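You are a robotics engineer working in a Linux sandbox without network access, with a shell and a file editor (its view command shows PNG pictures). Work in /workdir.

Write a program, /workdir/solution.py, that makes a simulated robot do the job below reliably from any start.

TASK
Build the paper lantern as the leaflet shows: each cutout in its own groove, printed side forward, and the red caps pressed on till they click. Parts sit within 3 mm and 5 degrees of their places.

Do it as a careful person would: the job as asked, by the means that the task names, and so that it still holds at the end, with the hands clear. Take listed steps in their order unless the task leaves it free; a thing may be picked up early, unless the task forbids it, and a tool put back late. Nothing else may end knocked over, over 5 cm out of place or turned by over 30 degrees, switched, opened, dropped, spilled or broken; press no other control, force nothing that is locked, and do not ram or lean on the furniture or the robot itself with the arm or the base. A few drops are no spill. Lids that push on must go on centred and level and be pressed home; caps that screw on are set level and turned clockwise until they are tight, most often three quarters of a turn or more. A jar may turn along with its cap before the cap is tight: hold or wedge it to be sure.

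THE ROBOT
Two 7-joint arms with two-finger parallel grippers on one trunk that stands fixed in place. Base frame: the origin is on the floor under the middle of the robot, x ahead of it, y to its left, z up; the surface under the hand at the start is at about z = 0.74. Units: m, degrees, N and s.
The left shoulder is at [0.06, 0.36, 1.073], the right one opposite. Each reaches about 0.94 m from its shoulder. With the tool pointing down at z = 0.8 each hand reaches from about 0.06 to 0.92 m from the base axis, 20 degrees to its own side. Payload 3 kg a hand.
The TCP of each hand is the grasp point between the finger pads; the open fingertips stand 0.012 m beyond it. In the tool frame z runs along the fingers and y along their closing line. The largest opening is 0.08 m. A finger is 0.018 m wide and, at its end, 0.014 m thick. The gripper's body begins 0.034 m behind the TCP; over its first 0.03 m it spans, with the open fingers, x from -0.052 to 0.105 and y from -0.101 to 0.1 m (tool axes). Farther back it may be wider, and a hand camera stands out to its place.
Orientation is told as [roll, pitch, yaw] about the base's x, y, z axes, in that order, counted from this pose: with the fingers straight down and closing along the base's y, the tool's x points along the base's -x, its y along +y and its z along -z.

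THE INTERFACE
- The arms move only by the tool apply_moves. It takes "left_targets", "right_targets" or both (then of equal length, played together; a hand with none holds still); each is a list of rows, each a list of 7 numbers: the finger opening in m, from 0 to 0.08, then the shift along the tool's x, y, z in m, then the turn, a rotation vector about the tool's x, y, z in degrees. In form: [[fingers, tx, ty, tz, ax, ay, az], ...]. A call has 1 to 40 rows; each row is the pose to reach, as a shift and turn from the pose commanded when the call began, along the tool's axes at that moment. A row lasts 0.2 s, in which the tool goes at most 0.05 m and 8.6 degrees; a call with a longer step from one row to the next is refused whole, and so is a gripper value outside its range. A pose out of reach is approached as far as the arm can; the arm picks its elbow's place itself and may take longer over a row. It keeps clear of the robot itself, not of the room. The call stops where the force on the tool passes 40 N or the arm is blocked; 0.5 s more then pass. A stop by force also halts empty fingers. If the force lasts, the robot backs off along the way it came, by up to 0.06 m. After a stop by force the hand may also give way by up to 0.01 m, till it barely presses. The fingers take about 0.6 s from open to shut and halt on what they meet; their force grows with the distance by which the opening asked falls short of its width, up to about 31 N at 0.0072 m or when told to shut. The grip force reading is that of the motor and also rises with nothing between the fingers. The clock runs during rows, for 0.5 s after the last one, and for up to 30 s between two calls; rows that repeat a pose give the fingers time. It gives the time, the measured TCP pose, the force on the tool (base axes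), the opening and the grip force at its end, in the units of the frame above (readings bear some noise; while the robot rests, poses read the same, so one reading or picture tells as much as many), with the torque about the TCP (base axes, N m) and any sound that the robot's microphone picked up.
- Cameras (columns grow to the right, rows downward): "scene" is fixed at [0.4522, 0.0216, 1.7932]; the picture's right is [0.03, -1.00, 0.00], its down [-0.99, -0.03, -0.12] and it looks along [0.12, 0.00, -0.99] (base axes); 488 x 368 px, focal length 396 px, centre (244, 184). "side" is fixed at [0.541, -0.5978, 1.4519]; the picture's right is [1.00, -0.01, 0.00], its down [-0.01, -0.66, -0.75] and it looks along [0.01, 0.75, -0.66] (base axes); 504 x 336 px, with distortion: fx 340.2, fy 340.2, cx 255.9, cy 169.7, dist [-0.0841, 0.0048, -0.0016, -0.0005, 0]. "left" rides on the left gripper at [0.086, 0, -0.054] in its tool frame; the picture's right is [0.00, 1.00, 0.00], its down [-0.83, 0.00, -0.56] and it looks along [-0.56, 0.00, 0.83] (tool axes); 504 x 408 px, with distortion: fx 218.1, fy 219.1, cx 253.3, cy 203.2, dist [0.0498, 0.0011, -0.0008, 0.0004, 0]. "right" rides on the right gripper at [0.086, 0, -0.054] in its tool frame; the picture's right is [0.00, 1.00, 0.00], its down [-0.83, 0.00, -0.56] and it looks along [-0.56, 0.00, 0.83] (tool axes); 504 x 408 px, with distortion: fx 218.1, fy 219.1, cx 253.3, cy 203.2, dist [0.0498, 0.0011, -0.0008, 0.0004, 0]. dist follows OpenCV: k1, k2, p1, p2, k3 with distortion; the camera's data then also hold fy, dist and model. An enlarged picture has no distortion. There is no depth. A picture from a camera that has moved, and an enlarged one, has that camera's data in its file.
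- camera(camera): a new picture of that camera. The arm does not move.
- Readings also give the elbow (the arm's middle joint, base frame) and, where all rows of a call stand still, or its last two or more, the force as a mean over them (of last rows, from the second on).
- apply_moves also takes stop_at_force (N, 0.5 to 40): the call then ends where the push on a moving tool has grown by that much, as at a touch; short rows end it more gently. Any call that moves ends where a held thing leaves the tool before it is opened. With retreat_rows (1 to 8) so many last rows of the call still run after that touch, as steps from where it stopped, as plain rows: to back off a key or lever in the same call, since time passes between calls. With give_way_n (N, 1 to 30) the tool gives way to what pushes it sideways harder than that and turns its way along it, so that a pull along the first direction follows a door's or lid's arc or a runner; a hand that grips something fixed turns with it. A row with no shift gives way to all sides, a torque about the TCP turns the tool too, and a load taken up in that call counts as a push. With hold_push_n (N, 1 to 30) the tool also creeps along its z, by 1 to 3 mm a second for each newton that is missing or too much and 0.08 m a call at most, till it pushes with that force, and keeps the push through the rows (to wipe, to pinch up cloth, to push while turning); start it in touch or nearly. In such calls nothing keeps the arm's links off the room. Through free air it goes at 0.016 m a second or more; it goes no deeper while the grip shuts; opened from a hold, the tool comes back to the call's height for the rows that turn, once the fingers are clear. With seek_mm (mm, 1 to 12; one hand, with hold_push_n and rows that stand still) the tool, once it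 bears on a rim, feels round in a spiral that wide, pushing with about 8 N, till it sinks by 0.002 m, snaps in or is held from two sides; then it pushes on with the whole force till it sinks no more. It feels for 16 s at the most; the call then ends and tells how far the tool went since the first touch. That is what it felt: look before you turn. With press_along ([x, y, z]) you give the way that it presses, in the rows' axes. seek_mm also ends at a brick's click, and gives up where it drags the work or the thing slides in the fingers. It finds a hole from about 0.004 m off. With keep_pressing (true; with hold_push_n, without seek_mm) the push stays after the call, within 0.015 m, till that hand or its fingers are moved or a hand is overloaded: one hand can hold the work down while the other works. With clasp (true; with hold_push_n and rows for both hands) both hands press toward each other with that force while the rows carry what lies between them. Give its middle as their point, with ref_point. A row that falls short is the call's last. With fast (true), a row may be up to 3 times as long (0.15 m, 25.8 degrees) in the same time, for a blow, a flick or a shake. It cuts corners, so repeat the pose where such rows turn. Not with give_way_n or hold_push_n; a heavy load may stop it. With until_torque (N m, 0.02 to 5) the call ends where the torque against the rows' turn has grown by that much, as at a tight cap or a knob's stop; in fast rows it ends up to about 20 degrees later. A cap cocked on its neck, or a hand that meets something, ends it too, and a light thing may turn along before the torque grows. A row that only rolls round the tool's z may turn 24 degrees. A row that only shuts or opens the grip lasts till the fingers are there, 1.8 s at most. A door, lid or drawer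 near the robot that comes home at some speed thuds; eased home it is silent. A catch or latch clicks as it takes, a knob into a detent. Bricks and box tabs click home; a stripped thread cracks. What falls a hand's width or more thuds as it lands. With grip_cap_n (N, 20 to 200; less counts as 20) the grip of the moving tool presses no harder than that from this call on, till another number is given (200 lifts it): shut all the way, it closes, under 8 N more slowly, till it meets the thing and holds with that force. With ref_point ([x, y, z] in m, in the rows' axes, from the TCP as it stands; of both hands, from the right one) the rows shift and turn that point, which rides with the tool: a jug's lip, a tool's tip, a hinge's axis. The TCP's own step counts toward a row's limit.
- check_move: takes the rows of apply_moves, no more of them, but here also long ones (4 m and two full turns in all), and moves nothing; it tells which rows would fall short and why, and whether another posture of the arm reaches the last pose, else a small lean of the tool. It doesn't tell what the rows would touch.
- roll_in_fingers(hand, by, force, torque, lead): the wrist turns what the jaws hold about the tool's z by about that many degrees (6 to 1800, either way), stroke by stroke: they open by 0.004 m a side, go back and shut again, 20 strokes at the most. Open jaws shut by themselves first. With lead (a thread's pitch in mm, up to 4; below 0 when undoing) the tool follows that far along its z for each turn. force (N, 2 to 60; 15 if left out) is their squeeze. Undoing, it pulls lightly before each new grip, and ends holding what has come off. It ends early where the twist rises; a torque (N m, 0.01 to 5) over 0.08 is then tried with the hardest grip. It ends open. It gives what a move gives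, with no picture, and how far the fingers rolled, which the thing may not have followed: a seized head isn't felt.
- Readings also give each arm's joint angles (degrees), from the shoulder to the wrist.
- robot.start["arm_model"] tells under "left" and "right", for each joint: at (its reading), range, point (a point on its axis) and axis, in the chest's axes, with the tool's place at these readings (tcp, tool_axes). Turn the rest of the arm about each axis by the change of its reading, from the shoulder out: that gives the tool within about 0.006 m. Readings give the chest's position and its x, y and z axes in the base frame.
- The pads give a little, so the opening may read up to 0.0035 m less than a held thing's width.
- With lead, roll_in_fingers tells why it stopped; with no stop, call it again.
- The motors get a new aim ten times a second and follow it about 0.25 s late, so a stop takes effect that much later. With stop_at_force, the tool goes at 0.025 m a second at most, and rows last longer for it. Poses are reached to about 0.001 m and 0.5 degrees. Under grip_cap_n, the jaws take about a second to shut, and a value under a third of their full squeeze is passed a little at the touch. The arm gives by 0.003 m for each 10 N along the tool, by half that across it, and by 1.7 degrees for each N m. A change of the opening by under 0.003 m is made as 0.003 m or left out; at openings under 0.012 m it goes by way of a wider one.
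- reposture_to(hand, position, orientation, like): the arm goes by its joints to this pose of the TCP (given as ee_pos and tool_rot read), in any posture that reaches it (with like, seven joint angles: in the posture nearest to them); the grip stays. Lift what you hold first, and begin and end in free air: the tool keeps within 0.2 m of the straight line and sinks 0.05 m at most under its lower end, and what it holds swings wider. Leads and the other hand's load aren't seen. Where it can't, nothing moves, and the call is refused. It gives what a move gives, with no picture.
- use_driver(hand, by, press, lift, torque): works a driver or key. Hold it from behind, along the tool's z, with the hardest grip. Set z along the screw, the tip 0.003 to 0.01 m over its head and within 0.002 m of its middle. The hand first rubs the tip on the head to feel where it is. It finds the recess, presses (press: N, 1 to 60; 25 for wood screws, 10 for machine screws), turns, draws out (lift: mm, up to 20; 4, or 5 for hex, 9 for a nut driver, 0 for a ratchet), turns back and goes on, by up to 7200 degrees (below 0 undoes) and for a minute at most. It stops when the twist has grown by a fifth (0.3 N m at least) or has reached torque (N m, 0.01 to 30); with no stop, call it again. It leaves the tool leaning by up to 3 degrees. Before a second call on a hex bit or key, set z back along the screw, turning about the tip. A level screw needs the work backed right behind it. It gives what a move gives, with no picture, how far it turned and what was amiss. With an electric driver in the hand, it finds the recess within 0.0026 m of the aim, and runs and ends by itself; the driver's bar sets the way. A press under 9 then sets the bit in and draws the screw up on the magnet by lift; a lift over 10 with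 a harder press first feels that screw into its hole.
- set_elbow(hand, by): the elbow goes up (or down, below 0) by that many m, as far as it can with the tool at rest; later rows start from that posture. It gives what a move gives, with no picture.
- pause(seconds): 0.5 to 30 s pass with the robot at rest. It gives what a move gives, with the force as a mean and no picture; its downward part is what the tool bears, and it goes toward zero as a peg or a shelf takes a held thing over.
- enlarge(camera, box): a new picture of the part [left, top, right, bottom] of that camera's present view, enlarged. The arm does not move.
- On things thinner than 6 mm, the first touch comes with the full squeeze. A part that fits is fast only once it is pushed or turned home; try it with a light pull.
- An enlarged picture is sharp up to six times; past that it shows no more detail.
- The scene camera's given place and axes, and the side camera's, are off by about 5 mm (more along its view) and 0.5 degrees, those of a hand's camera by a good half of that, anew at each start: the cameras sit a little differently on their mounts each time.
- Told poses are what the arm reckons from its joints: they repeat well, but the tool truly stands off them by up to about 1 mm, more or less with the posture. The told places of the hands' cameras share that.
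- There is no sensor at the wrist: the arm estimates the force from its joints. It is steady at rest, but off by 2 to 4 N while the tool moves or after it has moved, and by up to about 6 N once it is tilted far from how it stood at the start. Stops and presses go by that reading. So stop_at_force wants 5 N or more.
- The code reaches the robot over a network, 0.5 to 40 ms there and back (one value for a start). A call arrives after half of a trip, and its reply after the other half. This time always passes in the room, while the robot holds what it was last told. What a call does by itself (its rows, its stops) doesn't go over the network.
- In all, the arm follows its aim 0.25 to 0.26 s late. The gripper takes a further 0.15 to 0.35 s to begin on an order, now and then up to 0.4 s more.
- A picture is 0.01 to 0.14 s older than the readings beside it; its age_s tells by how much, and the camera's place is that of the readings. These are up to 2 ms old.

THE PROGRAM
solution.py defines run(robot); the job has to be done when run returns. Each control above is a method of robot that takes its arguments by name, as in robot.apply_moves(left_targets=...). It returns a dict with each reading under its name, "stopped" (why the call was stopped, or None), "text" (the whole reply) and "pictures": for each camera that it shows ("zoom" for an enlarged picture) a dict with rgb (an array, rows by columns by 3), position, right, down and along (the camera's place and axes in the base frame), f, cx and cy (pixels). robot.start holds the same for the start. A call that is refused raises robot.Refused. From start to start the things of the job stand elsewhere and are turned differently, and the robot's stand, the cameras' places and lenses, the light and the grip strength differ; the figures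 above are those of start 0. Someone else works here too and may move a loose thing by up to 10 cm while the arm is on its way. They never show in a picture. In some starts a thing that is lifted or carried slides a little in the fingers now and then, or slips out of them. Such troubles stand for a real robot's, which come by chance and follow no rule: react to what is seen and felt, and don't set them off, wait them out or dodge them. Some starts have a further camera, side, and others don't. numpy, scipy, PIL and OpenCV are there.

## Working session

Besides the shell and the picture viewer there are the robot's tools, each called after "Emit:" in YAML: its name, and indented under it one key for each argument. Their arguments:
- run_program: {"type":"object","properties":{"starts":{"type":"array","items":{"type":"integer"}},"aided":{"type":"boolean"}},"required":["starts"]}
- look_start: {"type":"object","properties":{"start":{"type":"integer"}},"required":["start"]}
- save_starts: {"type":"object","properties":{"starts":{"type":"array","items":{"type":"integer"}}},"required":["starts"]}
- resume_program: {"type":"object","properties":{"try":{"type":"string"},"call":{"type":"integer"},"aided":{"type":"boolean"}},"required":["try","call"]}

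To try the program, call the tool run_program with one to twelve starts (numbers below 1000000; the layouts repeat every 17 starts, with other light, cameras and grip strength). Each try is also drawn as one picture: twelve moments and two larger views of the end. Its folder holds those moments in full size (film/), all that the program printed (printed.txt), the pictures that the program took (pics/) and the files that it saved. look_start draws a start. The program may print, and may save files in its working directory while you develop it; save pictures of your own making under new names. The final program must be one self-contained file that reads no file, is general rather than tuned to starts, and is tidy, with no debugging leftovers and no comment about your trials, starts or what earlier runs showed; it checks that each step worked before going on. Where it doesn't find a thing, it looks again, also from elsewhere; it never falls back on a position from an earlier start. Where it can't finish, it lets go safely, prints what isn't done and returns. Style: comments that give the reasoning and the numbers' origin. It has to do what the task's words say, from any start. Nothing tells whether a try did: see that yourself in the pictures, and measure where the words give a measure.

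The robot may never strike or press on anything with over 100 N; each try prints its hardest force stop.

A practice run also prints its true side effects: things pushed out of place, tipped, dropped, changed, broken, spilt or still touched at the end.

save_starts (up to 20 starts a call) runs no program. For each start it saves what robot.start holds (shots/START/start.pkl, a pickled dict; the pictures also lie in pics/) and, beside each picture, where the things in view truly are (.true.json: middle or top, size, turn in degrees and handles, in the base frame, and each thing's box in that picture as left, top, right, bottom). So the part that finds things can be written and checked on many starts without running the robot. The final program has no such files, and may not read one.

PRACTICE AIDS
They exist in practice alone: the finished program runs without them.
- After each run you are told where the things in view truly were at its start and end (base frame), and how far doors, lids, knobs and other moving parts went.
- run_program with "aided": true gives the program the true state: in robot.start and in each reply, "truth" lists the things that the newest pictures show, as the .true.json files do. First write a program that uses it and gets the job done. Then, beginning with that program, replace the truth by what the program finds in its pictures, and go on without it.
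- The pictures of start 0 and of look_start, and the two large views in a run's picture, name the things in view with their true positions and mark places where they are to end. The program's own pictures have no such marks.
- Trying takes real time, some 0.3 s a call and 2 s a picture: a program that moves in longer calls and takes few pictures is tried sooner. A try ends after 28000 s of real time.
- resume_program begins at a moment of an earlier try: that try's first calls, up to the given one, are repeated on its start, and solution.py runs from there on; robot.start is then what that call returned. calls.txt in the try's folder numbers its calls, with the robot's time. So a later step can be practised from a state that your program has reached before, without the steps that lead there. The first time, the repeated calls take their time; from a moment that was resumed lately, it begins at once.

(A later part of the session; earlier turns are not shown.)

```bash
cd /workdir && cat src/58_planner.py src/45_kinds.py
```

```text
# ----------------------------------------------------------------------------------------------
# Choosing the hand and the grip
# ----------------------------------------------------------------------------------------------

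# grasp: the tool's pose in the part's axes; width: mm between the pads; odd: the part has to be taken anew.
Plan = collections.namedtuple("Plan", "part hand grasp width odd")
CROWDING = {0: np.inf, 2: 8.0, 4: 4.0, 8: 1.0, 14: 0.0}    # cost of each margin (mm)
APPROACH = (0, 0.02, 0.04)    # the hand comes along its fingers; 40 mm back, they are clear of the part
MEETING = np.array([0.45, 0.0, 1.1])    # where the hands meet: midway between the arms, well above all


def opening_for(part, width):
    """How far the fingers open (m) to take a part where it is so wide (mm). A card's window or a tight spot
    leaves less room than usual."""
    return (width + (part.kind.room if width == part.kind.width else 12 if part.kind is CARDS else 6)) * MM


def letting_go(kind, held):
    """How far above its seat a part is let go. The fingers don't fit between the cards, so a
    card slides the last bit of its groove, from where the fingertips are 1.5 mm above them."""
    if kind is not CARDS:
        return 0.0
    tips = apply(inverse(held), np.array([[-9, 0, FINGERTIP], [9, 0, FINGERTIP]]) * MM)
    return (CARD_HEIGHT + 1.5) * MM - tips[:, 2].min()


def cheapest(hand, options, room, backs=(0,), limit=np.inf, sequel=None):
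    """Of (cost, tool's pose, opening, choice), the best (cost, choice) under the limit, with strain and crowding
    added, and what `sequel(choice, limit)` says the next step would cost."""
    least, best = limit, None
    for cost, T, opening, choice in sorted(options, key=lambda option: option[0]):
        if cost >= least:
            break
        cost += hand.strain(T)
        if cost < least:
            cost += max(CROWDING[room.clearance(hand, backed(T, back), opening)] for back in backs)
        if cost < least and sequel:
            cost += sequel(choice, least - cost)
        if cost < least:
            least, best = cost, choice
    return (np.inf, None) if best is None else (least, best)


class Planner:
    def __init__(self, bench):
        self.bench = bench

    def best_seat(self, hand, kind, held, seats, room, limit=np.inf):
        options = []
        for seat in seats:
            T = self.bench.frame.T @ seat @ inverse(held)
            cost = hand.strain(shifted(T, UP * (kind.entry + 14) * MM))
            options.append((cost, shifted(T, UP * letting_go(kind, held)), (kind.width + 9) * MM, seat))
        return cheapest(hand, options, room, limit=limit)

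    def plan(self, parts, seats):
        """The easiest way to take one of these parts: so that it can go straight to a seat, else at all."""
        plan = self.direct(parts, seats) or self.odd(parts, seats)
        if not plan:
            raise DeadEnd(f"neither hand can get hold of the {parts[0].name}", parts[0])
        return plan

    def direct(self, parts, seats):
        least, best = np.inf, None
        for part in parts:
            kind, room, opening = part.kind, self.bench.room(part), opening_for(part, part.kind.width)
            for (grip, cost), hand in itertools.product(sorted(kind.grips, key=lambda g: g[1]), self.bench.hands):
                cost += gap(hand.T, part.T)[0]
                options = [(c, part.T @ turned @ grip, opening, turned @ grip) for turned, c in kind.turns]
                taking, grasp = cheapest(hand, options, room, APPROACH, least - cost)
                if grasp is not None:
                    setting, seat = self.best_seat(hand, kind, inverse(grip), seats, room, least - cost - taking)
                    if seat is not None:
                        least, best = cost + taking + setting, Plan(part, hand, grasp, kind.width, False)
        return best

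    def odd(self, parts, seats):
        least, best = np.inf, None
        for part, hand in itertools.product(parts, self.bench.hands):
            # The fingers point down or level, and steeply if they can.
            options = [(cost + 3 * (1 + T[2, 2]), T, opening_for(part, width), Plan(part, hand, G, width, True))
                       for G, cost, width in part.odd_grips() if (T := part.T @ G)[2, 2] < 0.1]
            taker = self.bench.other(hand)
            final = part.needs_hand_over(UP @ part.T[:3, :3]) and self.final_grips(taker, part.kind, seats)
            sequel = final and (lambda plan, limit: self.meeting(hand, inverse(plan.grasp), final, 15, limit)[0])
            cost, plan = cheapest(hand, options, self.bench.room(part), APPROACH, least, sequel)
            if plan:
                least, best = cost, plan
        return best

    def final_grips(self, hand, kind, seats):
        """(Cost, grip) of the grips with which a hand can set a part in, best first."""
        room = self.bench.room()
        grips = [(cost + self.best_seat(hand, kind, inverse(G), seats, room)[0], G) for G, cost in kind.grips]
        return sorted(grips, key=lambda grip: grip[0])

    def meeting(self, giver, held, grips, margin, limit=np.inf):
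        """How the other hand can take a part out of this one with one of these grips, keeping so many mm off:
        the cost, the giver's pose and the grip."""
        taker, best = self.bench.other(giver), (limit, None, None)
        for cost, grip in grips:
            beside = held @ grip    # the taker in the giver's axes
            if cost >= best[0] or not 50 < angle_between(beside[:3, 2], UP) < 170:
                continue
            skin = apply(beside, hand_skin(11)[::4])
            apart = min(gripper_shape(16).outside(skin).min(), HAND_REST.outside(skin).min()) / MM
            if apart < margin:
                continue
            # The two tools make a V, each coming from its own side. It may lean toward the robot and be turned.
            middle, across = unit(UP + beside[:3, 2]), unit(UP - beside[:3, 2])
            axes = np.column_stack([middle, across, np.cross(middle, across)])
            for lean, spin in itertools.product((0, 30, 60), (0, -25, 25, -50, 50)):
                R = turn((0, 90 - lean, 0)) @ turn((spin + 90 + 90 * giver.sign, 0, 0)) @ axes.T
                T = pose(MEETING - R @ beside[:3, 3] / 2, R)
                total = cost + 0.2 * max(0, 30 - apart) + (lean + abs(spin)) / 40
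                for hand, V in [(giver, T), (taker, T @ beside), *((taker, V) for V in viewpoints(T, held, grip))]:
                    total += hand.strain(V) / 2 if total < best[0] else 0
                if total < best[0]:
                    best = (total, T, grip)
        return best

    def standing_place(self, hand):
        """The tool's pose that sets its part down on a free spot, as nearly upright as it can; or None."""
        bench, part, room = self.bench, hand.held, self.bench.room()
        radius = np.linalg.norm(part.shape.bounds[0, :2]) + 0.04    # room for open fingers all round
        disc = np.array([(x, y, 0) for x in spread(1, 0.1) for y in spread(1, 0.1) if np.hypot(x, y) <= 1])
        # On the mat or just in front of it: other people's things stand further out.
        mat = apply(bench.mat.T, MAT.bounds)
        spots = [np.array([x, y, 0]) for x in np.arange(mat[:, 0].min() - 0.1, 0.72, 0.02)
                 for y in np.arange(mat[:, 1].min() + 0.04, mat[:, 1].max() - 0.04, 0.02)]
        spots = [p + UP * room.heights(p[None]) for p in spots if np.ptp(room.heights(p + radius * disc)) == 0]

        def awkwardness(spot):
            """Best in front of the hand, and with nothing high within the 115 mm that a turning hand sweeps."""
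            hemmed_in = room.heights(spot + 0.115 * disc).max() > ON_MAT + 0.04
            return np.linalg.norm(spot - (0.52, 0.2 * hand.sign, spot[2])) + 0.2 * hemmed_in

        spots = sorted((p for p in spots if p[2] < ON_MAT + MM), key=awkwardness)
        ways = [(25, hand.T[:3, :3])]    # as it lay
        if abs(part.T[1, 2]) < 0.1:    # held across its axis, it can be turned upright about the closing line
            ways += [(0.3 * abs(tilt), turn(tilt * part.T[1, :3]) @ part.T[:3, :3].T) for tilt in spread(60, 10)]
        options = []
        for (cost, R), yaw in itertools.product(ways, range(0, 360, 20)):
            R = turn((0, 0, yaw)) @ R
            points = apply(pose(rotation=R) @ part.T, part.shape.skin)
            options += [(cost + i / 5, T := pose(spot - (*points.mean(0)[:2], points[:, 2].min()), R),
                         hand.held_width + 14 * MM, T) for i, spot in enumerate(spots[:30:3])]
        return cheapest(hand, options, room, APPROACH)[1]

    def way_out(self, hand):
        """The direction in which to draw a card that lay anyhow: it may be wedged, or hooked on a pin."""
        room, normal = self.bench.room(), (hand.T @ hand.held.T)[:3, 1]
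        points = apply(hand.T, np.vstack([apply(hand.held.T, hand.held.patches()[0]), hand_skin(1)[::8]]))
        ways = [UP, unit(UP - 0.95 * normal * normal[2]), unit(UP + normal * np.sign(normal[2]))]
        return min(ways, key=lambda way: sum(np.sum((p := points + d * way)[:, 2] < room.heights(p) - 2 * MM)
                                             for d in np.arange(0.005, 0.06, 0.005)))


def viewpoints(T, held, grip):
    """From where the taker looks at what the giver (at T) holds: aslant from the side away from it, then straight."""
    grasp = T @ held @ grip
    away = np.sign(grasp[:3, 1] @ T[:3, 2]) or 1
    return [backed(grasp @ pose(rotation=turn((35 * away, 0, 0))), 0.17), backed(grasp, 0.1)]
# ----------------------------------------------------------------------------------------------
# How each kind of part is held
# ----------------------------------------------------------------------------------------------

def tool_at(x, z, spin, lean):
    """The tool's pose in a part's axes. It leans about its closing line; above 0 lifts the camera."""
    return pose((x * MM, 0, z * MM), turn((0, 0, spin)) @ FINGERS_DOWN @ turn((0, lean, 0)))


def tip_depth(lean):
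    """How far (mm) the lowest corner of a fingertip, which is 18 wide, lies under the TCP."""
    return FINGERTIP * np.cos(np.radians(lean)) + 9 * abs(np.sin(np.radians(lean)))


def spins(step):
    return [(upright(0, 0, 0, a), 0.0) for a in range(0, 360, step)]


@dataclasses.dataclass(eq=False)
class Kind:
    shape: Shape
    width: float        # mm between the pads
    room: float         # mm more than that are opened to take it
    grips: list         # (tool's pose in the part's axes, cost)
    turns: list         # (pose, cost): how else the part may be thought to stand when it is taken
    entry: float        # mm above its seat at which it meets the frame
    slack: tuple        # how far a close look may correct its pose (see Body)


def card_grips():
    """By the top bar, the TCP 3 mm under the edge. The camera lies in the card's plane and sees
    its lower corner only from beyond its end, so the hand goes toward one end."""
    grips = []
    for side, offset, lean in itertools.product((0, 180), (15, 25, 35, 45, 55, 0, -15, -30, -45), spread(24, 8)):
        G = upright(0, 0, 0, side) @ tool_at(-offset, CARD_HEIGHT - 15 + tip_depth(lean), 0, lean)
        blind = abs((G @ MOUNT)[0, 3]) < (CARD_HALF + 15) * MM
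        grips.append((G, 0.08 * abs(offset - 15) + 0.15 * abs(lean) + 12 * blind))
    return grips


# A card can rock by 2.5 degrees in its stand's slot. Taking it rocked gains 5 mm of reach a degree.
ROCKED = [(pose(rotation=turn((a, 0, 0))), 0.8 * abs(a)) for a in (0, -1.2, 1.2, -2.4, 2.4)]
CARDS = Kind(CARD, 2.06, 20, card_grips(), ROCKED, WALL_TOP - FLOOR, (2, 2, 1, 1.5, 0.5, 1))
# The fingertips stay 2.5 mm above a ring's rim, 2 mm above the roof's plate, 2.5 mm above a cap's foot.
# Beside the mat's edge a tealight or cap may have to be taken higher up, which holds it less well.
TEALIGHTS = Kind(TEALIGHT, 36.9, 14, [(tool_at(0, z + tip_depth(a), 0, a), 0.1 * abs(a) + cost)
                                      for a in spread(32, 8) for z, cost in ((8.5, 0), (12, 4))],
                 spins(10), RING_TOP - FLOOR, (2, 2, 2, 5, 5, 0.01))
ROOFS = Kind(ROOF, 26, 16, [(tool_at(0, 9 + tip_depth(a), spin, a), 0.2 * abs(a) + 3 * abs(np.cos(np.radians(spin))))
                            for a in spread(16, 8) for spin in range(0, 180, 15)],
             spins(180), PIN_TOP - WALL_TOP, (2, 2, 2, 2, 2, 2))
CAPS = Kind(CAP, 18, 12, [(tool_at(0, z + tip_depth(a), 0, a), 0.3 * abs(a) + cost)
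                          for a in spread(24, 6) for z, cost in ((2.5, 0), (9.5, 6))],
            spins(10), PIN_TOP - WALL_TOP - ROOF_PLATE, (2, 2, 1, 1, 1, 0.01))


def odd_card_grips(name):
    """For a card that lies anyhow: by its faces anywhere round its rim, or across a bar with one finger
    in its window. A bar is taken with the fingertips flush with its far face, as it may lie on something."""
    rim = [((x, 0, z), (0, 0, inward)) for x in spread(60, 20) for z, inward in ((0, 1), (CARD_HEIGHT, -1))]
    rim += [((s * CARD_HALF, 0, z), (-s, 0, 0)) for z in np.arange(15, 91, 12.5) for s in (-1, 1)]
    grips = []
    for (edge, inward), s in itertools.product(np.array(rim), (-1, 1)):
        normal = np.array([0, s, 0])
        toward = pose(edge * MM, np.column_stack([np.cross(normal, inward), normal, inward]))
        for lean in spread(45, 15):
            G = toward @ pose((0, 0, (15 - tip_depth(lean)) * MM), turn((0, lean, 0)))
            grips.append((G, 0.03 * abs(lean), CARDS.width))
        depths = [in_window(name, *(edge + d * inward)[::2]) for d in range(40)]
        bar = next((d for d in range(26) if depths[d] >= 0), None)
        if bar and depths[bar + 13] > 11:    # the finger, opened by 6, fits into the window
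            for closing, lean in itertools.product((inward, -inward), spread(45, 15)):
                axes = np.column_stack([np.cross(closing, normal), closing, normal])
                G = pose((edge + bar / 2 * inward - tip_depth(lean) * normal) * MM, axes @ turn((0, lean, 0)))
                grips.append((G, 2 + 0.2 * abs(lean), bar))
    return [(G, cost, width) for G, cost, width in grips
            if HAND_REST.outside(apply(inverse(G), CARD.skin)).min() > 5 * MM
            and gripper_shape(0).solids[0].outside(apply(inverse(G), CARD.skin)).min() > 3 * MM]


def odd_roof_grips(knob_up):
    """By the knob, or else from beneath across the middle bar, leaving the knob free for the other hand."""
    if knob_up:
        return [(spin @ G, cost, ROOFS.width) for G, cost in ROOFS.grips for spin, _ in ROOFS.turns]
    under = [pose((0, y * MM, ROOF_PLATE * MM), turn((180, 0, 0))) for y in (-33, 33)]
    return [(T @ tool_at(0, tip_depth(lean), spin, lean), 0.05 * abs(lean), 29.8)
            for T in under for spin in (90, 270) for lean in spread(30, 10)]


def odd_round_grips(kind):
    """Across a tealight or cap from any side. To stand it up again, the hand can lean by 50 degrees with
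    the camera up or by 25 with it down; what lean is left over costs."""
    return [(tool_at(0, 10, spin, lean) @ pose((x * MM, 0, -back * MM)),
             0.02 * abs(lean) + 0.2 * max(0, lean - 50, -lean - 25) + 0.3 * abs(x) + 0.2 * back, kind.width)
            for spin in range(0, 360, 10) for lean in range(-105, 121, 15) for x in (-6, 0, 6) for back in (0, 4, 8)]


def pinches(part):
    """From above at any turn, lean, height and offset, only to fetch a tealight or cap out of a tight spot.
    The pads have to meet it at two places that face each other, and not just with their rims."""
    points = np.vstack([apply(part.T, solid.skin(MM)) for solid in part.shape.solids])
    under = np.r_[apply(part.T, (0, 0, 10 * MM))[:2], points[:, 2].min()]
    heights, grips = np.arange(1.5, np.ptp(points[:, 2]) / MM - 5, 3), []
    for yaw, lean, aside, height in itertools.product(range(0, 360, 15), range(-30, 61, 10), spread(8, 4), heights):
        T = upright(*under, yaw) @ tool_at(aside, height + tip_depth(lean), 0, lean)
        x, y, z = (apply(inverse(T), points) / MM).T
        swept, on_pads = (np.abs(x) < 10) & (z < FINGERTIP + 1), (np.abs(x) < 7) & (z > -3) & (z < FINGERTIP - 2)
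        if not on_pads.any() or (width := np.ptp(y[on_pads])) < max(8, np.ptp(y[swept]) - 0.6):
            continue
        low, high = y[on_pads].min(), y[on_pads].max()
        one, other = (np.c_[x, z][on_pads & (np.abs(y - face) < 0.3)] for face in (low, high))
        if np.linalg.norm(one[:, None] - other, axis=2).min() < width / 4:    # well within the angle of friction
            # Taken aslant or by a thin tip, where it is wider than usual, it may shoot out of the fingers.
            cost = 15 + 0.1 * abs(lean) + 0.3 * (abs(aside) + height) + 3 * max(0, width - part.kind.width)
            grips.append((inverse(part.T) @ T @ pose((0, (low + high) / 2 * MM, 0)), cost, width))
    return grips


class Part(Body):
    """A thing to be built in. `seat` is its pose in the frame's axes once it is; `slot` is a card's pose
    in the axes of its `stand` till it is taken; `rested_at` is where it was taken from."""

    def __init__(self, kind, T, name):
        super().__init__(kind.shape, T, kind.slack, name=name)
        self.kind, self.seat, self.stand, self.slot = kind, None, None, None
        self.rested_at, self.catches = T, 0
        self.shown = self.clicked = self.odd_grip = False

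    def odd_grips(self):
        """(Tool's pose, cost, width in mm) of grips that won't do for setting it in, but for getting hold of it."""
        if self.kind is ROOFS:
            return odd_roof_grips(knob_up=self.T[2, 2] > 0)
        if self.kind is CARDS:
            return odd_card_grips(self.name)
        return odd_round_grips(self.kind) + pinches(self)

    def needs_hand_over(self, toward_hand):
        """Whether setting it down won't put an odd grip from this side (its own axes) right."""
        return self.kind is CARDS or self.kind is ROOFS and toward_hand[2] < 0

    def look_alikes(self, T):
        """The poses that its colour can't tell from this one: a roof's other side up, a round part turned anyhow."""
        if self.kind is CARDS:
            return [T]
        if self.kind is ROOFS:
            return [T, T @ pose((0, 0, ROOF_PLATE * MM), turn((180, 0, 0)))]
        middle = self.patches()[0].mean(0)
        angles = [(0, 0), (180, 0), *itertools.product((45, 90, 135), range(0, 360, 45))]
        return pose(apply(T, middle) - middle) @ turns_about(Rotation.from_euler("xz", angles, degrees=True), middle)

    def like_last(self, T):
        """The diffuser is the same however it is flipped, the roof when turned round: the way nearest its last."""
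        axes = {"diffuser": np.eye(3), "roof": [UP]}.get(self.name, [])
        flips = turns_about(Rotation.from_rotvec(np.pi * np.vstack([np.zeros(3), *axes])), self.shape.bounds.mean(0))
        return min(T @ flips, key=lambda flipped: gap(flipped, self.T)[1])

    def patches(self):
        """Points spread evenly over its surface, and their normals."""
        if self.shape is CARD:
            cells = itertools.product(spread(72.7, 4.55), (-1, 1), np.arange(2.3, CARD_HEIGHT, 4.52))
            points = np.array([(x, y, z) for x, y, z in cells if in_window(self.name, x, z) < 0])
            return points * MM, points * (0, 1, 0)
        spacing = np.ptp(self.shape.bounds, axis=0).max() / 16
        points = evenly(np.vstack([s.skin(spacing / 3) for s in self.shape.solids]), spacing)
        outside, step = self.shape.outside, 0.2 * MM
        slopes = np.stack([outside(points + d) - outside(points - d) for d in step * np.eye(3)], 1) / (2 * step)
        bare = np.linalg.norm(slopes, axis=1) > 0.6    # not where two of its solids meet
        return points[bare], unit(slopes[bare])
```

```bash
cd /workdir && for s in 3 9; do awk '/DROPPED diffuser/{f=1} f{print} /neither hand/{if(f) exit}' runs/039_start$s/log.txt | grep -v '    apply\|    repos' | cut -c1-190 | awk '/ fit /{n++; if (n>60) next} {print}' | tail -22; echo; done; ls runs/039_start3 runs/039_start3/film; cat dev/t_tight.py
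```

```text
109 185.5 DROPPED diffuser row 5
110 185.5    truth [('diffuser sheet', [0.714, 0.085, 0.767], -76.0, 69)]
110 185.5 TROUBLE the diffuser slipped out of the fingers
110 185.5 find_again diffuser 
117 196.3   fit [113, 115, 117] diffuser 0.81/27 moved [-3.2 -1.1 2.9][-0.6 3.1 0.9] at [814.1 242.0 756.6] -89.1 tilt 3.0
117 196.3   hunt [113, 115, 117] diffuser [711 84 769]109 [671 65 833]106 [809 246 809]1 cpu 3.5
123 208.0   hunt [119, 121, 123] diffuser [712 84 767]108 [673 87 870]156 [660 35 935]109 cpu 3.4
123 208.0   fit [119, 121, 123] diffuser 0.92/589 moved [0.2 -2.5 1.3][-2.3 -0.2 0.4] at [666.5 72.6 785.7] -76.2 tilt 110.7
123 208.0   fit [119, 121, 123] diffuser 0.92/589 moved [0.2 -2.5 1.3][-2.3 -0.2 0.4] at [666.5 72.6 785.7] -76.3 tilt 110.7
123 208.0   fit [119, 121, 123] diffuser 0.90/589 moved [-0.2 -1.2 3.0][-2.1 0.1 -0.3] at [666.4 72.5 785.7] -76.2 tilt 110.6
123 208.0   fit [119, 121, 123] diffuser 0.92/589 moved [-0.2 -1.2 3.0][-2.1 0.2 -0.3] at [666.5 72.6 785.7] -76.3 tilt 110.7
123 208.0 TROUBLE neither hand can get hold of the diffuser

168 312.9 DROPPED diffuser row 5
169 312.9    truth [('diffuser sheet', [0.673, 0.184, 0.78], -28.0, 53)]
169 312.9 TROUBLE the diffuser slipped out of the fingers
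169 312.9 find_again diffuser 
178 328.8   fit [172, 174, 178] diffuser 0.48/58 moved [-1.4 3.2 -0.6][3.2 -0.4 -0.4] at [818.1 340.9 753.3] -90.5 tilt 4.4
178 328.8   hunt [172, 174, 178] diffuser [672 183 781]55 [692 229 872]139 [594 108 677]33 cpu 3.0
186 343.7   hunt [182, 184, 186] diffuser [671 183 782]125 [624 221 893]136 [539 107 981]36 cpu 3.3
186 343.7   fit [182, 184, 186] diffuser 0.85/522 moved [-1.0 1.3 1.9][1.9 0.1 1.0] at [653.1 147.2 812.2] 152.2 tilt 127.2
186 343.7   fit [182, 184, 186] diffuser 0.85/522 moved [-1.0 1.2 1.9][1.9 0.1 1.0] at [653.1 147.2 812.2] 152.2 tilt 127.2
186 343.7   fit [182, 184, 186] diffuser 0.85/522 moved [-0.2 -1.5 -1.0][-2.5 -0.1 -0.6] at [691.6 220.5 749.3] -27.8 tilt 52.8
186 343.7   fit [182, 184, 186] diffuser 0.85/522 moved [-0.2 -1.5 -1.0][-2.5 -0.1 -0.6] at [691.6 220.5 749.3] -27.8 tilt 52.8
186 343.7 TROUBLE neither hand can get hold of the diffuser

runs/039_start3:
calls.txt
film
film.png
hunts.pkl
log.txt
pics
printed.txt
rec.pkl
solution.py

runs/039_start3/film:
00_0s.png
01_40s.png
02_82s.png
03_119s.png
04_179s.png
05_246s.png
06_390s.png
07_547s.png
08_701s.png
09_811s.png
10_944s.png
11_1064s.png
"""plans for parts at the poses that pin_down gives, from kept hunts: run:n ..."""
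_argv=__import__('sys').argv; __name__='x'
exec(open('/workdir/dev/t_mc.py').read())
for job in _argv[1:]:
    run,n=job.split(':'); h=next(h for k,h in kept(run) if h['n']==int(n))
    B=bench_of('034_start117'); b=B.bench; part=body(h['part'],True); V=[view(v) for v in h['views']]
    O=[body(d,d['shape'] in ('CARD','TEALIGHT','CAP','ROOF')) for d in h['bodies']]
    b.parts=[o for o in O if isinstance(o,Part)]+[part]; b.stands=[o for o in O if o.name=='stand']
    for o in O:
        if o.name in ('mat','frame','','leaflet'): setattr(b,o.name.replace('leaflet','') or 'keep_out',o)
    twin=Body(part.shape,h['args'][2][0]); ok=B.finder.pin_down(V,part,twin,O,h['args'][2][1:]); part.T=b.lifted(twin)
    t=time.time(); P=pinches(part); t1=time.time()-t
    p=B.planner.odd([part],pins if part.name=='cap' else rings)
    print(job,ok,(part.middle*1000).round(),'tilt %.0f'%angle_between(part.T[:3,2],UP),len(P),'%.1fs %.1fs'%(t1,time.time()-t),p and (p.hand.side,round(p.width,1),(p.grasp[:3,3]*1000).round(1),'tool tilt %.0f'%angle_between((part.T@p.grasp)[:3,2],-UP),'closing/axis %.0f'%angle_between(p.grasp[:3,1],UP), b.room(part).clearance(p.hand,part.T@p.grasp,opening_for(part,p.width))),flush=True)
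```

```bash
cd /workdir && awk '$1>=84 && $1<=132' runs/039_start14/log.txt | cut -c1-200 | grep -v 'fit .* frame' | head -70
```

```text
 85 150.1   fit [84] tealight 1.00/64 moved [-0.2 0.2 -0.0][-0.1 0.1 0.0] at [702.6 111.0 761.3] 20.7 tilt 0.1
 85 150.1 seated tealight True cpu 0.4
 85 150.1 INSTALLED tealight
 85 150.1 plan tealight left grasp [0.0 0.0 22.5] lean 16 width 36.9 odd False tool tilt 16 cpu 2.3
 85 150.1 take 
 86 155.0     apply l 9 [50.9 133.1 -200.3 27.4]  -> [549.2 -91.0 926.5] F [-0.4 -0.1 0.9] w 51.2 g 0 
 87 155.0   fit [87] tealight 1.00/97 moved [-0.1 -0.3 0.1][-0.1 -0.1 -0.0] at [560.3 -84.9 748.1] 0.1 tilt 0.0
 88 160.7     apply l 5 [50.9 31.1 -1.3 113.3] {'stop_at_force': 8.0} -> [550.6 -91.1 809.2] F [-0.6 -0.2 0.8] w 51.2 g 0 
 89 160.7   fit [89] tealight 1.00/119 moved [0.3 0.2 0.1][0.4 -0.6 -0.0] at [560.1 -85.2 748.2] 0.1 tilt 0.8
 89 160.7   fit [87, 89] tealight 1.00/213 moved [-0.1 -0.1 0.0][-0.2 0.4 -0.0] at [560.0 -85.3 748.2] 0.1 tilt 0.3
 89 160.7 close_on 
 90 161.6     apply l 1 [50.9 0.7 0.1 14.8]  -> [553.6 -89.5 795.8] F [-1.1 -0.3 0.5] w 51.2 g 0 
 91 163.5     apply l 3 [50.9 -0.0 0.1 25.3] {'stop_at_force': 8.0} -> [559.9 -85.9 770.8] F [-1.5 0.7 0.0] w 51.2 g 0 
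 92 165.2     apply l 1 [0.0 0.0 0.0 0.0]  -> [559.9 -86.2 770.9] F [-1.3 0.9 0.3] w 35.0 g 41 
 93 167.1     apply l 7 [0.0 -46.9 0.6 -157.1]  -> [559.6 -84.5 934.4] F [-0.2 -0.1 1.1] w 35.0 g 41 
 93 167.1 set_in left 
 94 171.8     apply l 20 [0.0 -163.6 24.7 48.1]  -> [695.2 21.0 935.6] F [-2.5 -1.1 0.2] w 35.0 g 41 
 94 171.8       off seat [5.3 -7.2 151.7][-0.9 0.9 6.0]
 95 172.9     apply l 3 [0.0 5.2 7.6 -0.6]  -> [701.8 27.0 934.0] F [-1.9 -0.5 -0.2] w 35.0 g 41 
 95 172.9       off seat [-0.3 -0.2 150.1][0.1 0.1 -0.1]
 97 172.9   fit [97] tealight 0.98/54 moved [-0.0 0.0 0.6][0.2 -1.6 -0.1] at [-0.0 0.0 0.6] -0.1 tilt 178.4
 98 179.5     apply l 6 [0.0 37.4 -1.3 132.5] {'stop_at_force': 8.0} -> [701.3 25.7 796.6] F [-1.8 0.1 1.8] w 35.0 g 41 
 98 179.5       off seat [0.6 0.3 11.8][0.0 -0.0 -0.2]
100 179.5   fit [100] tealight 0.91/81 moved [-0.0 -0.0 0.3][0.3 -0.6 -0.1] at [-0.0 -0.0 0.3] -0.1 tilt 179.3
101 180.9     apply l 3 [0.0 0.2 -0.0 0.2] {'stop_at_force': 8.0} -> [701.3 25.9 796.6] F [-1.9 0.4 1.9] w 35.0 g 41 
101 180.9       off seat [0.0 0.2 12.3][0.2 -0.0 -0.1]
103 180.9   fit [103] tealight 0.99/81 moved [0.0 -0.0 -0.0][0.2 0.3 -0.1] at [0.0 -0.0 -0.0] -0.1 tilt 179.6
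104 182.3     apply l 3 [0.0 -0.0 0.0 0.3] {'stop_at_force': 8.0} -> [701.2 26.1 795.7] F [-1.5 0.8 0.9] w 35.0 g 41 
104 182.3       off seat [-0.3 -0.1 11.6][-0.2 -0.0 0.0]
106 182.3   fit [106] tealight 0.86/81 moved [-0.0 0.0 0.4][0.4 -1.0 -0.0] at [-0.0 0.0 0.4] -0.0 tilt 178.9
107 183.7     apply l 3 [0.0 -0.2 -0.3 -0.6] {'stop_at_force': 8.0} -> [701.0 26.1 796.8] F [-1.0 1.1 0.7] w 35.0 g 40 
107 183.7       off seat [-0.2 0.1 12.1][-0.0 -0.1 -0.2]
109 183.7   fit [109] tealight 0.99/81 moved [0.4 -0.0 -0.4][0.1 1.0 -0.1] at [0.4 -0.0 -0.4] -0.1 tilt 179.0
110 185.0     apply l 3 [0.0 -0.3 -0.0 1.0] {'stop_at_force': 8.0} -> [701.5 25.5 795.7] F [-0.1 0.8 0.8] w 35.0 g 41 
110 185.0       off seat [-0.2 0.6 11.8][-0.1 0.0 0.0]
112 185.0   fit [112] tealight 0.91/81 moved [-0.2 0.0 0.3][0.4 -0.4 -0.0] at [-0.2 0.0 0.3] -0.0 tilt 179.4
113 186.4     apply l 3 [0.0 0.4 0.1 -0.8] {'stop_at_force': 8.0} -> [700.8 26.1 796.5] F [0.0 0.4 0.1] w 35.0 g 40 
113 186.4       off seat [-0.2 -0.3 12.0][0.1 0.2 0.1]
115 186.4   fit [115] tealight 1.00/81 moved [-0.0 -0.0 0.0][0.3 0.2 -0.1] at [-0.0 -0.0 0.0] -0.1 tilt 179.7
116 187.8     apply l 3 [0.0 0.1 -0.1 0.3] {'stop_at_force': 8.0} -> [701.0 26.2 795.8] F [-0.3 0.5 0.3] w 35.0 g 41 
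116 187.8       off seat [-0.2 0.0 11.7][0.2 0.1 0.1]
118 187.8   fit [118] tealight 0.90/81 moved [0.0 0.0 0.3][0.3 -0.9 -0.1] at [0.0 0.0 0.3] -0.1 tilt 179.1
119 189.2     apply l 3 [0.0 -0.2 0.1 -0.6] {'stop_at_force': 8.0} -> [701.0 26.0 796.9] F [-0.4 0.1 1.4] w 35.0 g 41 
119 189.2       off seat [0.1 -0.2 12.2][-0.3 -0.1 0.1]
121 189.2   fit [121] tealight 1.00/81 moved [0.3 -0.0 -0.2][0.2 0.6 -0.2] at [0.3 -0.0 -0.2] -0.2 tilt 179.4
122 190.6     apply l 3 [0.0 -0.3 0.2 0.8] {'stop_at_force': 8.0} -> [700.9 25.4 795.8] F [-1.2 0.5 0.8] w 35.0 g 41 
122 190.6       off seat [0.1 -0.3 11.8][0.2 -0.2 -0.4]
124 190.6   fit [124] tealight 0.89/80 moved [-0.0 0.0 0.3][0.4 -0.7 -0.0] at [-0.0 0.0 0.3] -0.0 tilt 179.2
124 190.6 TROUBLE the tealight can't be lined up
124 190.6 set_in left 
125 192.6     apply l 6 [0.0 -40.6 1.4 -133.9]  -> [701.1 25.5 936.2] F [-0.6 0.8 0.8] w 35.0 g 41 
125 192.6       off seat [0.6 0.1 151.7][0.2 -1.4 -0.5]
126 193.7     apply l 3 [0.0 0.6 0.0 0.7]  -> [701.2 25.9 934.8] F [-0.6 0.4 1.1] w 35.0 g 41 
126 193.7       off seat [-0.4 0.2 150.3][0.2 0.1 0.0]
128 193.7   fit [128] tealight 0.95/55 moved [-0.0 -0.0 0.6][0.5 -1.1 -0.2] at [-0.0 -0.0 0.6] -0.2 tilt 178.8
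129 200.3     apply l 6 [0.0 36.9 -1.2 133.6] {'stop_at_force': 8.0} -> [700.9 26.0 796.3] F [-2.3 1.0 0.3] w 35.0 g 41 
129 200.3       off seat [0.1 -0.2 11.7][-0.2 -0.4 0.0]
131 200.3   fit [131] tealight 1.00/81 moved [0.3 -0.0 -0.3][0.1 0.7 -0.2] at [0.3 -0.0 -0.3] -0.2 tilt 179.3
132 201.7     apply l 3 [0.0 -0.3 0.3 0.4] {'stop_at_force': 8.0} -> [701.5 25.6 796.6] F [-1.8 0.5 0.3] w 35.0 g 42 
132 201.7       off seat [0.1 0.3 12.6][-0.1 -0.2 0.2]
```

```bash
cd /workdir && cat src/40_arm.py src/50_bench.py
```

```text
# ----------------------------------------------------------------------------------------------
# One arm: reach, moves, grip and camera
# ----------------------------------------------------------------------------------------------

# From robot.start["arm_model"]: shoulder to elbow, elbow to wrist, and the wrist's place,
# which is so far behind the TCP and so far off the tool's axis.
UPPER_ARM, FOREARM, WRIST_BEHIND, WRIST_ASIDE = 0.3266, 0.3928, 0.207, 0.088
FOLDED = 0.212    # from shoulder to wrist with the elbow at the end of its range
FOREARM_KINK = 12.1    # degrees between the forearm's roll axis and the line from elbow to wrist
WIDE_OPEN = 0.08


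class Trouble(Exception):
    """A step didn't work and may be tried again. `lost` is the body that has to be found anew, if any."""

    def __init__(self, message, lost=None):
        super().__init__(message)
        self.lost = lost


class DeadEnd(Trouble):
    """Trying again helps only if a fresh look shows things to be otherwise."""


class Hand:
    def __init__(self, robot, side):
        self.robot, self.side = robot, side
        self.sign = 1 if side == "left" else -1
        model, self.lens = robot.start["arm_model"][side], robot.start["pictures"][side]
        self.shoulder = np.add(model["point"][0], robot.start["chest position"])
        self.roll_range = model["range"][6]
        self.mount = Body(None, MOUNT, (3, 3, 3, 0.4, 0.4, 0.4))    # the camera's stated error
        self.base = np.eye(4)    # brings this arm's told poses into line with the other's
        self.reply = robot.start
        self.opening = min(self.width, WIDE_OPEN)
        self.held, self.held_width, self.clicks = None, 0.0, 0
        self.offset = np.eye(4)    # from the readings to the poses that the pictures tell
        self.T = self.reading()
        self.sync(View(self.lens, self.mount))

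    @property
    def width(self):
        return self.reply[self.side + "_width"]

    @property
    def wound_up(self):
        """Straight moves let the first and third joints creep against each other, till the elbow sticks out."""
        first, _, third = self.reply[self.side + "_joint angles"][:3]
        return max(abs(first), abs(third)) > 85

    def reading(self):
        R = Rotation.from_euler("xyz", self.reply[self.side + "_tool_rot"], degrees=True).as_matrix()
        return pose(self.reply[self.side + "_ee_pos"] + self.offset[:3, 3], R @ FINGERS_DOWN @ self.offset[:3, :3])

    def sync(self, view):
        """Things are measured from the poses that the pictures tell, so bring the readings into line with those."""
        seen = view.carrier.T
        self.T = pose(self.T[:3, 3] + seen[:3, 3] - self.reading()[:3, 3], seen[:3, :3])
        self.offset = np.eye(4)
        told = self.reading()
        self.offset = pose(seen[:3, 3] - told[:3, 3], told[:3, :3].T @ seen[:3, :3])

    def spare_reach(self, T):
        """By how much (m) the arm could stretch further at this pose."""
        local = T[:3, :3].T @ (T[:3, 3] - self.shoulder) - (0, 0, WRIST_BEHIND)
        return UPPER_ARM + FOREARM - np.hypot(np.hypot(*local[:2]) - WRIST_ASIDE, local[2])

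    def posture(self, T):
        """With the elbow up: the wrist's place, its bend, how far that is turned away from downward,
        and its roll from the middle of its range (degrees)."""
        z = T[:3, 2]
        flange = T[:3, 3] - WRIST_BEHIND * z
        forearm = flange - self.shoulder
        for _ in range(4):
            aside = unit(forearm - z * (forearm @ z))
            wrist = flange - WRIST_ASIDE * aside
            line = wrist - self.shoulder
            span = np.linalg.norm(line)
            cosine = (span ** 2 + FOREARM ** 2 - UPPER_ARM ** 2) / (2 * span * FOREARM)
            dip = np.arccos(np.clip(cosine, -1, 1)) + np.radians(FOREARM_KINK)
            line /= span
            forearm = np.cos(dip) * line - np.sin(dip) * unit(UP - line * line[2])
        roll = self.sign * np.degrees(np.arctan2(-aside @ T[:3, 1], -aside @ T[:3, 0]))
        swivel = angle_between(np.cross(forearm, z), np.cross(UP, line))
        return wrist, angle_between(forearm, z), swivel, wrap(roll - np.mean(self.roll_range))

    def strain(self, T):
        """A cost that grows as the arm nears full stretch, the end of a joint or a straight wrist."""
        spare = self.spare_reach(T) / MM
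        if spare < 1.5:
            return np.inf
        wrist, bend, swivel, rolled = self.posture(T)
        roll = np.ptp(self.roll_range) / 2 - abs(rolled)
        if roll < 4 or not 12 < bend < 165 or swivel > 125 or np.linalg.norm(wrist - self.shoulder) < FOLDED + 0.03:
            return np.inf
        near_ends = max(0, 30 - roll) + max(0, 30 - bend) + max(0, swivel - 90)
        return 0.2 * max(0, 20 - spare) + 0.1 * near_ends + (165 - roll) / 200

    def within_reach(self, T, spare=1 * MM):
        """The pose, drawn in level toward the shoulder if the arm is too short for it."""
        for _ in range(4):
            lack = spare - self.spare_reach(T)
            if lack > 0:
                T = shifted(T, lack * unit((self.shoulder - T[:3, 3]) * (1, 1, 0)))
        return T

    def twist(self, T):
        """The tool's turn about its own axis, counted so that it never wraps within the wrist's range."""
        level = swing(T[:3, 2], -UP) @ T[:3, :3] @ FINGERS_DOWN
        toward = T[:3, 3] - self.shoulder
        roll = np.mean(self.roll_range) + (self.posture(T)[3] if angle_between(T[:3, 2], -UP) > 30 else 0)
        about = np.degrees(np.arctan2(toward[1], toward[0])) + self.sign * roll
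        return about + wrap(heading(level) - about)

    def line(self, A, B, step=0.04):
        """Poses from A (left out) to B: a straight line, turning the way that the wrist can."""
        (ta, tb), za = (self.twist(A), self.twist(B)), A[:3, 2]
        if gap(A, B)[1] < 20:
            tb = ta + wrap(tb - ta)
        lean = rotvec(swing(za, B[:3, 2]))
        count = int(max(gap(A, B)[0] / step, (abs(tb - ta) + 1.5 * np.linalg.norm(lean)) / 8)) + 1
        return [pose(A[:3, 3] + t * (B[:3, 3] - A[:3, 3]),
                     swing(-UP, turn(t * lean) @ za) @ turn((0, 0, ta + t * (tb - ta))) @ FINGERS_DOWN)
                for t in np.arange(1, count + 1) / count]

    def play(self, poses, **options):
        """One call of apply_moves. False if it was stopped or fell short."""
        back = inverse(self.T)
        rows = [[float(v) for v in (self.opening, *(back @ T)[:3, 3], *rotvec(back @ T))] for T in poses]
        try:
            self.reply = self.robot.apply_moves(**{self.side + "_targets": rows}, **options)
        except self.robot.Refused as refusal:
            raise Trouble(f"a move was refused ({refusal})")
        arrived = not self.reply["stopped"] and "out of reach" not in self.reply["text"]
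        self.clicks += any(sound in str(self.reply.get("heard")) for sound in ("snap", "click"))
        # Each call misses its aim by a fresh 0.3 mm or so, while the next one's rows count from the aim.
        # So after a short move the aim is the better guess of where they start, after a long one the reading.
        miss = poses[-1][:3, 3] - self.reading()[:3, 3]
        trust = max(0.0, 0.75 - gap(self.T, poses[-1])[0] / 0.2) * (arrived and np.linalg.norm(miss) < 2 * MM)
        self.T = shifted(self.reading(), trust * miss)
        self.check_load()
        return arrived

    def reposture(self, T, like):
        """Go to the pose by the joints, into the posture nearest to these angles. False if the arm can't."""
        orientation = Rotation.from_matrix(T[:3, :3] @ FINGERS_DOWN).as_euler("xyz", degrees=True)
        try:
            self.reply = self.robot.reposture_to(hand=self.side, position=T[:3, 3].tolist(),
                                                 orientation=orientation.tolist(), like=[float(a) for a in like])
        except self.robot.Refused:
            return False
        self.T = self.reading()
        self.check_load()
        return not self.reply["stopped"]

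    def check_load(self):
        if self.held and (self.width < self.held_width / 2 - 1 * MM or "left the tool" in self.reply["text"]):
            part = self.forget_load()
            raise Trouble(f"the {part.name} slipped out of the fingers", part)

    def forget_load(self):
        part, self.held = self.held, None
        part.T, part.hand = self.T @ part.T, None
        return part

    def move(self, *goals, step=0.04, rest=0, **options):
        """Go straight from goal to goal and rest at the last for so many rows. False if it didn't get there."""
        way = [T for A, B in zip((self.T, *goals), goals) for T in self.line(A, B, step)]
        poses = [self.within_reach(T) for T in way + way[-1:] * rest]
        if max(gap(self.T, T)[1] for T in goals) < 20 and len(poses) <= 40:
            return self.play(poses, **options)
        # 20 rows turn by 160 degrees at most. A tilted tool swings the elbow out fast, so it turns in short pieces.
        size = 4 if max(angle_between(T[:3, 2], -UP) for T in poses) > 30 else 20
        for i in range(0, len(poses), size):
            arrived = self.play(poses[i:i + size], **options)
            self.tuck_elbow()
            if not arrived:
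                return False
        return True

    def tuck_elbow(self):
        """Bring the elbow back to the top if it has swung outward, where a wall may stand."""
        if self.sign * (self.reply[self.side + "_elbow"][1] - self.shoulder[1]) > 0.08:
            with contextlib.suppress(self.robot.Refused):
                self.reply = self.robot.set_elbow(hand=self.side, by=0.3)
                self.T = self.reading()
                self.check_load()

    def set_opening(self, opening, **options):
        self.opening = opening
        self.play([self.T], **options)

    def bodies(self):
        """The hand as the other one has to see it."""
        return [Body(gripper_shape(round(self.width / 2 / MM)), self.reading()), Body(HAND_REST, self.reading())]

    def look(self, points=None, margin=12):
        """A picture from where the hand is, enlarged to just hold these points (base frame)."""
        lens = self.lens
        size = np.array(lens["rgb"].shape[1::-1], float)
        low, high = np.zeros(2), size
        if points is not None:
            local = apply(inverse(self.T @ self.mount.T), points)
            flat = np.clip(local[:, :2] / np.maximum(local[:, 2:], 0.01), -1.3, 1.3)
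            flat *= 1 + lens.get("dist", [0])[0] * np.sum(flat ** 2, 1, keepdims=True)
            pixels = np.clip(flat * lens["f"] + (lens["cx"], lens["cy"]), 0, size)
            # Past six times, enlarging adds no detail.
            part = size * np.clip(np.max((np.ptp(pixels, axis=0) + 2 * margin) / size), 1 / 6, 1)
            low = np.clip((pixels.min(0) + pixels.max(0) - part) / 2, 0, size - part)
            high = low + part
        reply = self.robot.enlarge(camera=self.side, box=[int(round(v)) for v in (*low, *high)])
        gripper = Body(gripper_shape(round(self.width / 2 / MM * 4) / 4), np.eye(4), hand=self)
        view = View(reply["pictures"]["zoom"], self.mount, [gripper] + [self.held] * bool(self.held))
        view.carrier.T = self.base @ view.carrier.T
        self.sync(view)
        return view


class Room:
    """A map of how high things stand. Nothing on the table overhangs, so where a hand is clear of
    this map, so is its way straight up."""

    CELL, CORNER, CELLS = 2 * MM, np.array([0.0, -0.8]), (650, 850)
    MARGINS = (2, 4, 8, 14)    # mm

    def __init__(self, bodies, table):
        heights = np.full(self.CELLS, table, np.float32)
        pieces = [apply(body.T, solid.corners) for body in bodies for solid in body.shape.solids]
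        for corners in sorted(pieces, key=lambda c: c[:, 2].max()):
            cells = np.round((corners[:, 1::-1] - self.CORNER[::-1]) / self.CELL * 16).astype(np.int32)
            cv2.fillConvexPoly(heights, cv2.convexHull(cells), float(corners[:, 2].max()), shift=4)
        self.grown = [cv2.dilate(heights, cv2.getStructuringElement(cv2.MORPH_ELLIPSE, (m + 1, m + 1)))
                      for m in self.MARGINS]

    def heights(self, points, grown=0):
        cells = np.clip(np.round((points[:, :2] - self.CORNER) / self.CELL).astype(int), 0, np.array(self.CELLS) - 1)
        return self.grown[grown][cells[:, 0], cells[:, 1]]

    def margin(self, points, loose):
        """The widest of the margins (mm) that the points keep. Those not `loose` (fingertips)
        are meant to come close to what is under them."""
        kept = 0
        for i, margin in enumerate(self.MARGINS):
            if np.any(points[:, 2] - np.where(loose, margin, 0.5) * MM < self.heights(points, i)):
                break
            kept = margin
        return kept

    def clearance(self, hand, T, opening):
        """The margin that a hand, with its wrist, keeps at a pose."""
        own = hand_skin(round(opening / 2 / MM))
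        points = np.vstack([apply(T, own), hand.posture(T)[0] + WRIST_BALL])
        return self.margin(points, np.r_[own[:, 2] < 0, np.ones(len(WRIST_BALL), bool)])


WRIST_BALL = lathe([(25, -68), (55, -45), (72, 0)], sides=16).skin(8 * MM)


@functools.lru_cache(maxsize=None)
def hand_skin(half):
    return np.vstack([gripper_shape(half).skin, HAND_REST.skin])
# ----------------------------------------------------------------------------------------------
# What stands where, and moving the hands safely above it
# ----------------------------------------------------------------------------------------------

ON_MAT = TABLE + MAT_HEIGHT * MM
SAFE_HEIGHT = ON_MAT + (WALL_TOP + 30 + 15) * MM    # 15 mm over the finished lantern's knob
FLAT = (4, 4, 1.5, 0.3, 0.3, 2)    # slack of a thing that stands level
POSTURE = (0.3, 0.3, 0.3, 0.05, 0.05, 0.05)    # slack of a told pose of the tool
TOUCH = 8.0    # N; the force reading drifts by up to 6


class OutOfView(Trouble):
    pass


def eye_pose(eye, yaw, pitch=0.0):
    """The tool's pose that puts its camera at `eye`; at pitch 0 that looks 34 degrees ahead of straight down."""
    R = turn((0, 0, yaw)) @ turn((0, pitch, 0)) @ FINGERS_DOWN
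    return pose(eye - R @ MOUNT[:3, 3], R)


class Bench:
    def __init__(self, robot):
        self.hands = self.left, self.right = [Hand(robot, side) for side in ("left", "right")]
        self.mat = self.frame = self.keep_out = None
        self.stands, self.parts = [], []

    def other(self, hand):
        return self.left if hand is self.right else self.right

    def bodies(self, *without):
        """All that is known to stand on the table."""
        known = [self.mat, self.keep_out, self.frame, *self.stands, *self.parts]
        return [b for b in known if b and not b.hand and b not in without]

    def room(self, *without):
        return Room(self.bodies(*without), TABLE)

    def riders(self, body):
        """The parts that sit in the frame, or in a stand."""
        return [p for p in self.parts if not p.hand and (p.stand is body or body is self.frame and p.seat is not None)]

    def raised(self, hand, T, spare=0.0):
        """The pose, lifted till the hand and its load pass over everything."""
        points = hand_skin(round(WIDE_OPEN / 2 / MM))
        if hand.held:
            points = np.vstack([points, apply(hand.held.T, hand.held.shape.bounds)])
        tops = [apply(p.T, p.shape.bounds)[:, 2].max() for p in self.parts if not p.hand]
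        height = max([SAFE_HEIGHT] + [top + 15 * MM for top in tops])
        return shifted(T, UP * max(0.0, height + spare - apply(T, points)[:, 2].min()))

    def rise(self, hand, spare=0.0):
        top = self.raised(hand, hand.T, spare)
        if gap(hand.T, top)[0] > 2 * MM and not hand.move(top, step=0.025) and hand.reply["stopped"]:
            raise Trouble(f"the {hand.side} hand was stopped on its way up")

    def travel(self, hand, goal, alone=True):
        """Up, and over to above the goal. The other hand first gets out of the way."""
        if alone:
            self.park(self.other(hand))
        if hand.wound_up:
            self.park(hand)
        hand.tuck_elbow()
        self.rise(hand)
        way = [self.raised(hand, T) for T in hand.line(hand.T, self.raised(hand, goal))]
        if not hand.move(*way, rest=2) and hand.reply["stopped"]:
            raise Trouble(f"the {hand.side} hand was stopped on its way")

    def park(self, hand):
        """High up in front of its own shoulder. Going by the joints brings the elbow back to the top;
        the tool may sink by 50 mm on such a way."""
        home = pose(hand.shoulder + (0.29, 0.05 * hand.sign, 0.03), FINGERS_DOWN)
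        if gap(hand.T, home)[0] > 0.02 or hand.wound_up:
            self.rise(hand, 0.05)
            if not hand.reposture(home, like=(0, -50, 0, 155, 0, 75, 0)):
                hand.move(home)

    def look_at(self, body, slant=20, yaws=range(-80, 81, 20), hands=None, distance=0.28, through=None):
        """A close picture of a body, `slant` degrees off straight down, from where it shows best."""
        corners = apply(body.T, body.shape.bounds)
        samples = apply(body.T, body.shape.skin[::max(1, len(body.shape.skin) // 40)]) + 2 * MM * UP
        options, room = [], self.room()
        for hand, yaw in itertools.product(hands or [h for h in self.hands if not h.held], yaws):
            eye = corners.mean(0) + turn((0, 0, yaw)) @ turn((0, -slant, 0)) @ UP * distance
            T = hand.within_reach(self.raised(hand, eye_pose(eye, yaw)), 5 * MM)
            seen_from = (T @ MOUNT)[:3, 3]
            hidden = np.zeros(len(samples), bool)
            for other in self.bodies(through or body, self.mat, *self.riders(through or body)):
                into = inverse(other.T)
                hidden |= other.shape.hides(apply(into, seen_from), apply(into, samples), 2 * MM)
            cost = hand.strain(T) + 30 * hidden.mean() + 100 * np.linalg.norm(seen_from - eye)
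            if room.clearance(hand, T, WIDE_OPEN):
                options.append((cost + 3 * gap(hand.T, T)[0], hand, T))
        cost, hand, T = min(options, key=lambda option: option[0], default=(np.inf, None, None))
        if cost == np.inf:
            raise OutOfView(f"no camera gets a view of the {body.name}")
        self.travel(hand, T)
        return hand.look(corners, margin=14)

    def look_around(self, part, place, distance):
        """Pictures from three sides of the place (a Body) where a part may lie."""
        views = []
        for yaws in ((-30, -10, 10, 30), (-110, -90, -70, -50), (50, 70, 90, 110)):
            with contextlib.suppress(OutOfView):
                views.append(self.look_at(place, 28, yaws, distance=distance, through=part))
        return views

    def floor_under(self, points):
        """The mat's level under points that lie over it by 2 mm or more, else the table's."""
        if not self.mat:
            return TABLE
        inside = MAT.bounds.max(0) - np.abs(apply(inverse(self.mat.T), points))
        return np.where(inside[..., :2].min(-1) > 2 * MM, ON_MAT, TABLE)

    def sunk(self, body):
        """How deep a body, at the pose that pictures gave it, would lie in the mat or the table."""
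        points = apply(body.T, body.shape.skin)
        return max(0.0, np.max(self.floor_under(points) - points[:, 2]))

    def lifted(self, body):
        """Its pose, raised out of the mat or the table by up to the 2 mm that a height may be mismeasured."""
        return shifted(body.T, UP * min(self.sunk(body), 2 * MM))

    def note_slot(self, card):
        """A card that fell stands in a slot again if it is on edge, with its foot between a stand's posts."""
        for stand in self.stands:
            off = inverse(stand.T) @ card.T
            x, y, z = off[:3, 3] / MM
            if abs(x) < 20 and abs(y) < 70 and STAND_FLOOR / 2 < z < STAND_TOP - 5 and off[2, 2] > 0.98:
                foot = np.array([x, round(2 * y / SLOT_PITCH) * SLOT_PITCH / 2, z]) * MM
                card.stand, card.slot = stand, pose(foot, swing(off[:3, 1], (0, np.sign(off[1, 1]), 0)) @ off[:3, :3])
                card.T = stand.T @ card.slot

    def put(self, body, T):
        """Note a new pose of a body. What sits in it goes along."""
        for part in self.riders(body):
            part.T = T @ inverse(body.T) @ part.T
        body.T = T

    def refit(self, views, body, reach=0.0, slack=None, enough=0.65):
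        """Correct a standing body's pose from pictures, searching `reach` mm around; True if it is there."""
        roof = [p for p in self.riders(body) if p.kind is ROOFS]
        others, twin = self.bodies(body, *roof), Body(ROOFED_FRAME if roof else body.shape, body.T, name=body.name)
        in_slot = getattr(body, "stand", None)
        if in_slot:
            # Seen edge-on, a card is a few thin lines. Its slot holds the foot, so only its lean is open.
            twin.T, slack, reaches = body.stand.T @ body.slot, (2, 0.4, 1, 1.5, 0.3, 0.4), (1, 0.6, 0.4)
            snap(views[-1:], twin, grid_moves(spread(4, 1), about_x=spread(5, 0.25)), 0.3, others)
        else:
            turns = np.abs(body.shape.bounds[:, :2]).max() > 0.05    # the small parts are round
            coarse, fine = spread(reach, 1.5), spread(1.5, 0.5)
            snap(views[-1:], twin, grid_moves(coarse, coarse, about_z=spread(reach / 4 * turns, 1)), 0.9, others)
            snap(views[-1:], twin, grid_moves(fine, fine, about_z=spread(0.8 * turns, 0.4)), 0.3, others)
            reaches = (1, 0.6, 0.4) if body.shape is CARD else (2.5, 1.5, 0.8, 0.4)
        # The last picture counts as it is told; those from other postures may be off by a little.
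        apart = [v.carrier.loosen(POSTURE) for v in views if gap(v.carrier.T, views[-1].carrier.T)[0] > 5 * MM]
        if twin.loosen(slack or body.slack).slack is FLAT:
            twin.prior = upright(*twin.T[:2, 3], ON_MAT, heading(twin.T))
        fit(views, [twin], others, reaches, apart)
        found = twin.support > enough and twin.seen >= 12
        if found:
            # A card counts as upright in its slot. The pads will make it so: one that leans may lift its stand.
            self.put(body, pose(twin.T[:3, 3], body.T[:3, :3]) if in_slot else twin.T)
        return found
```

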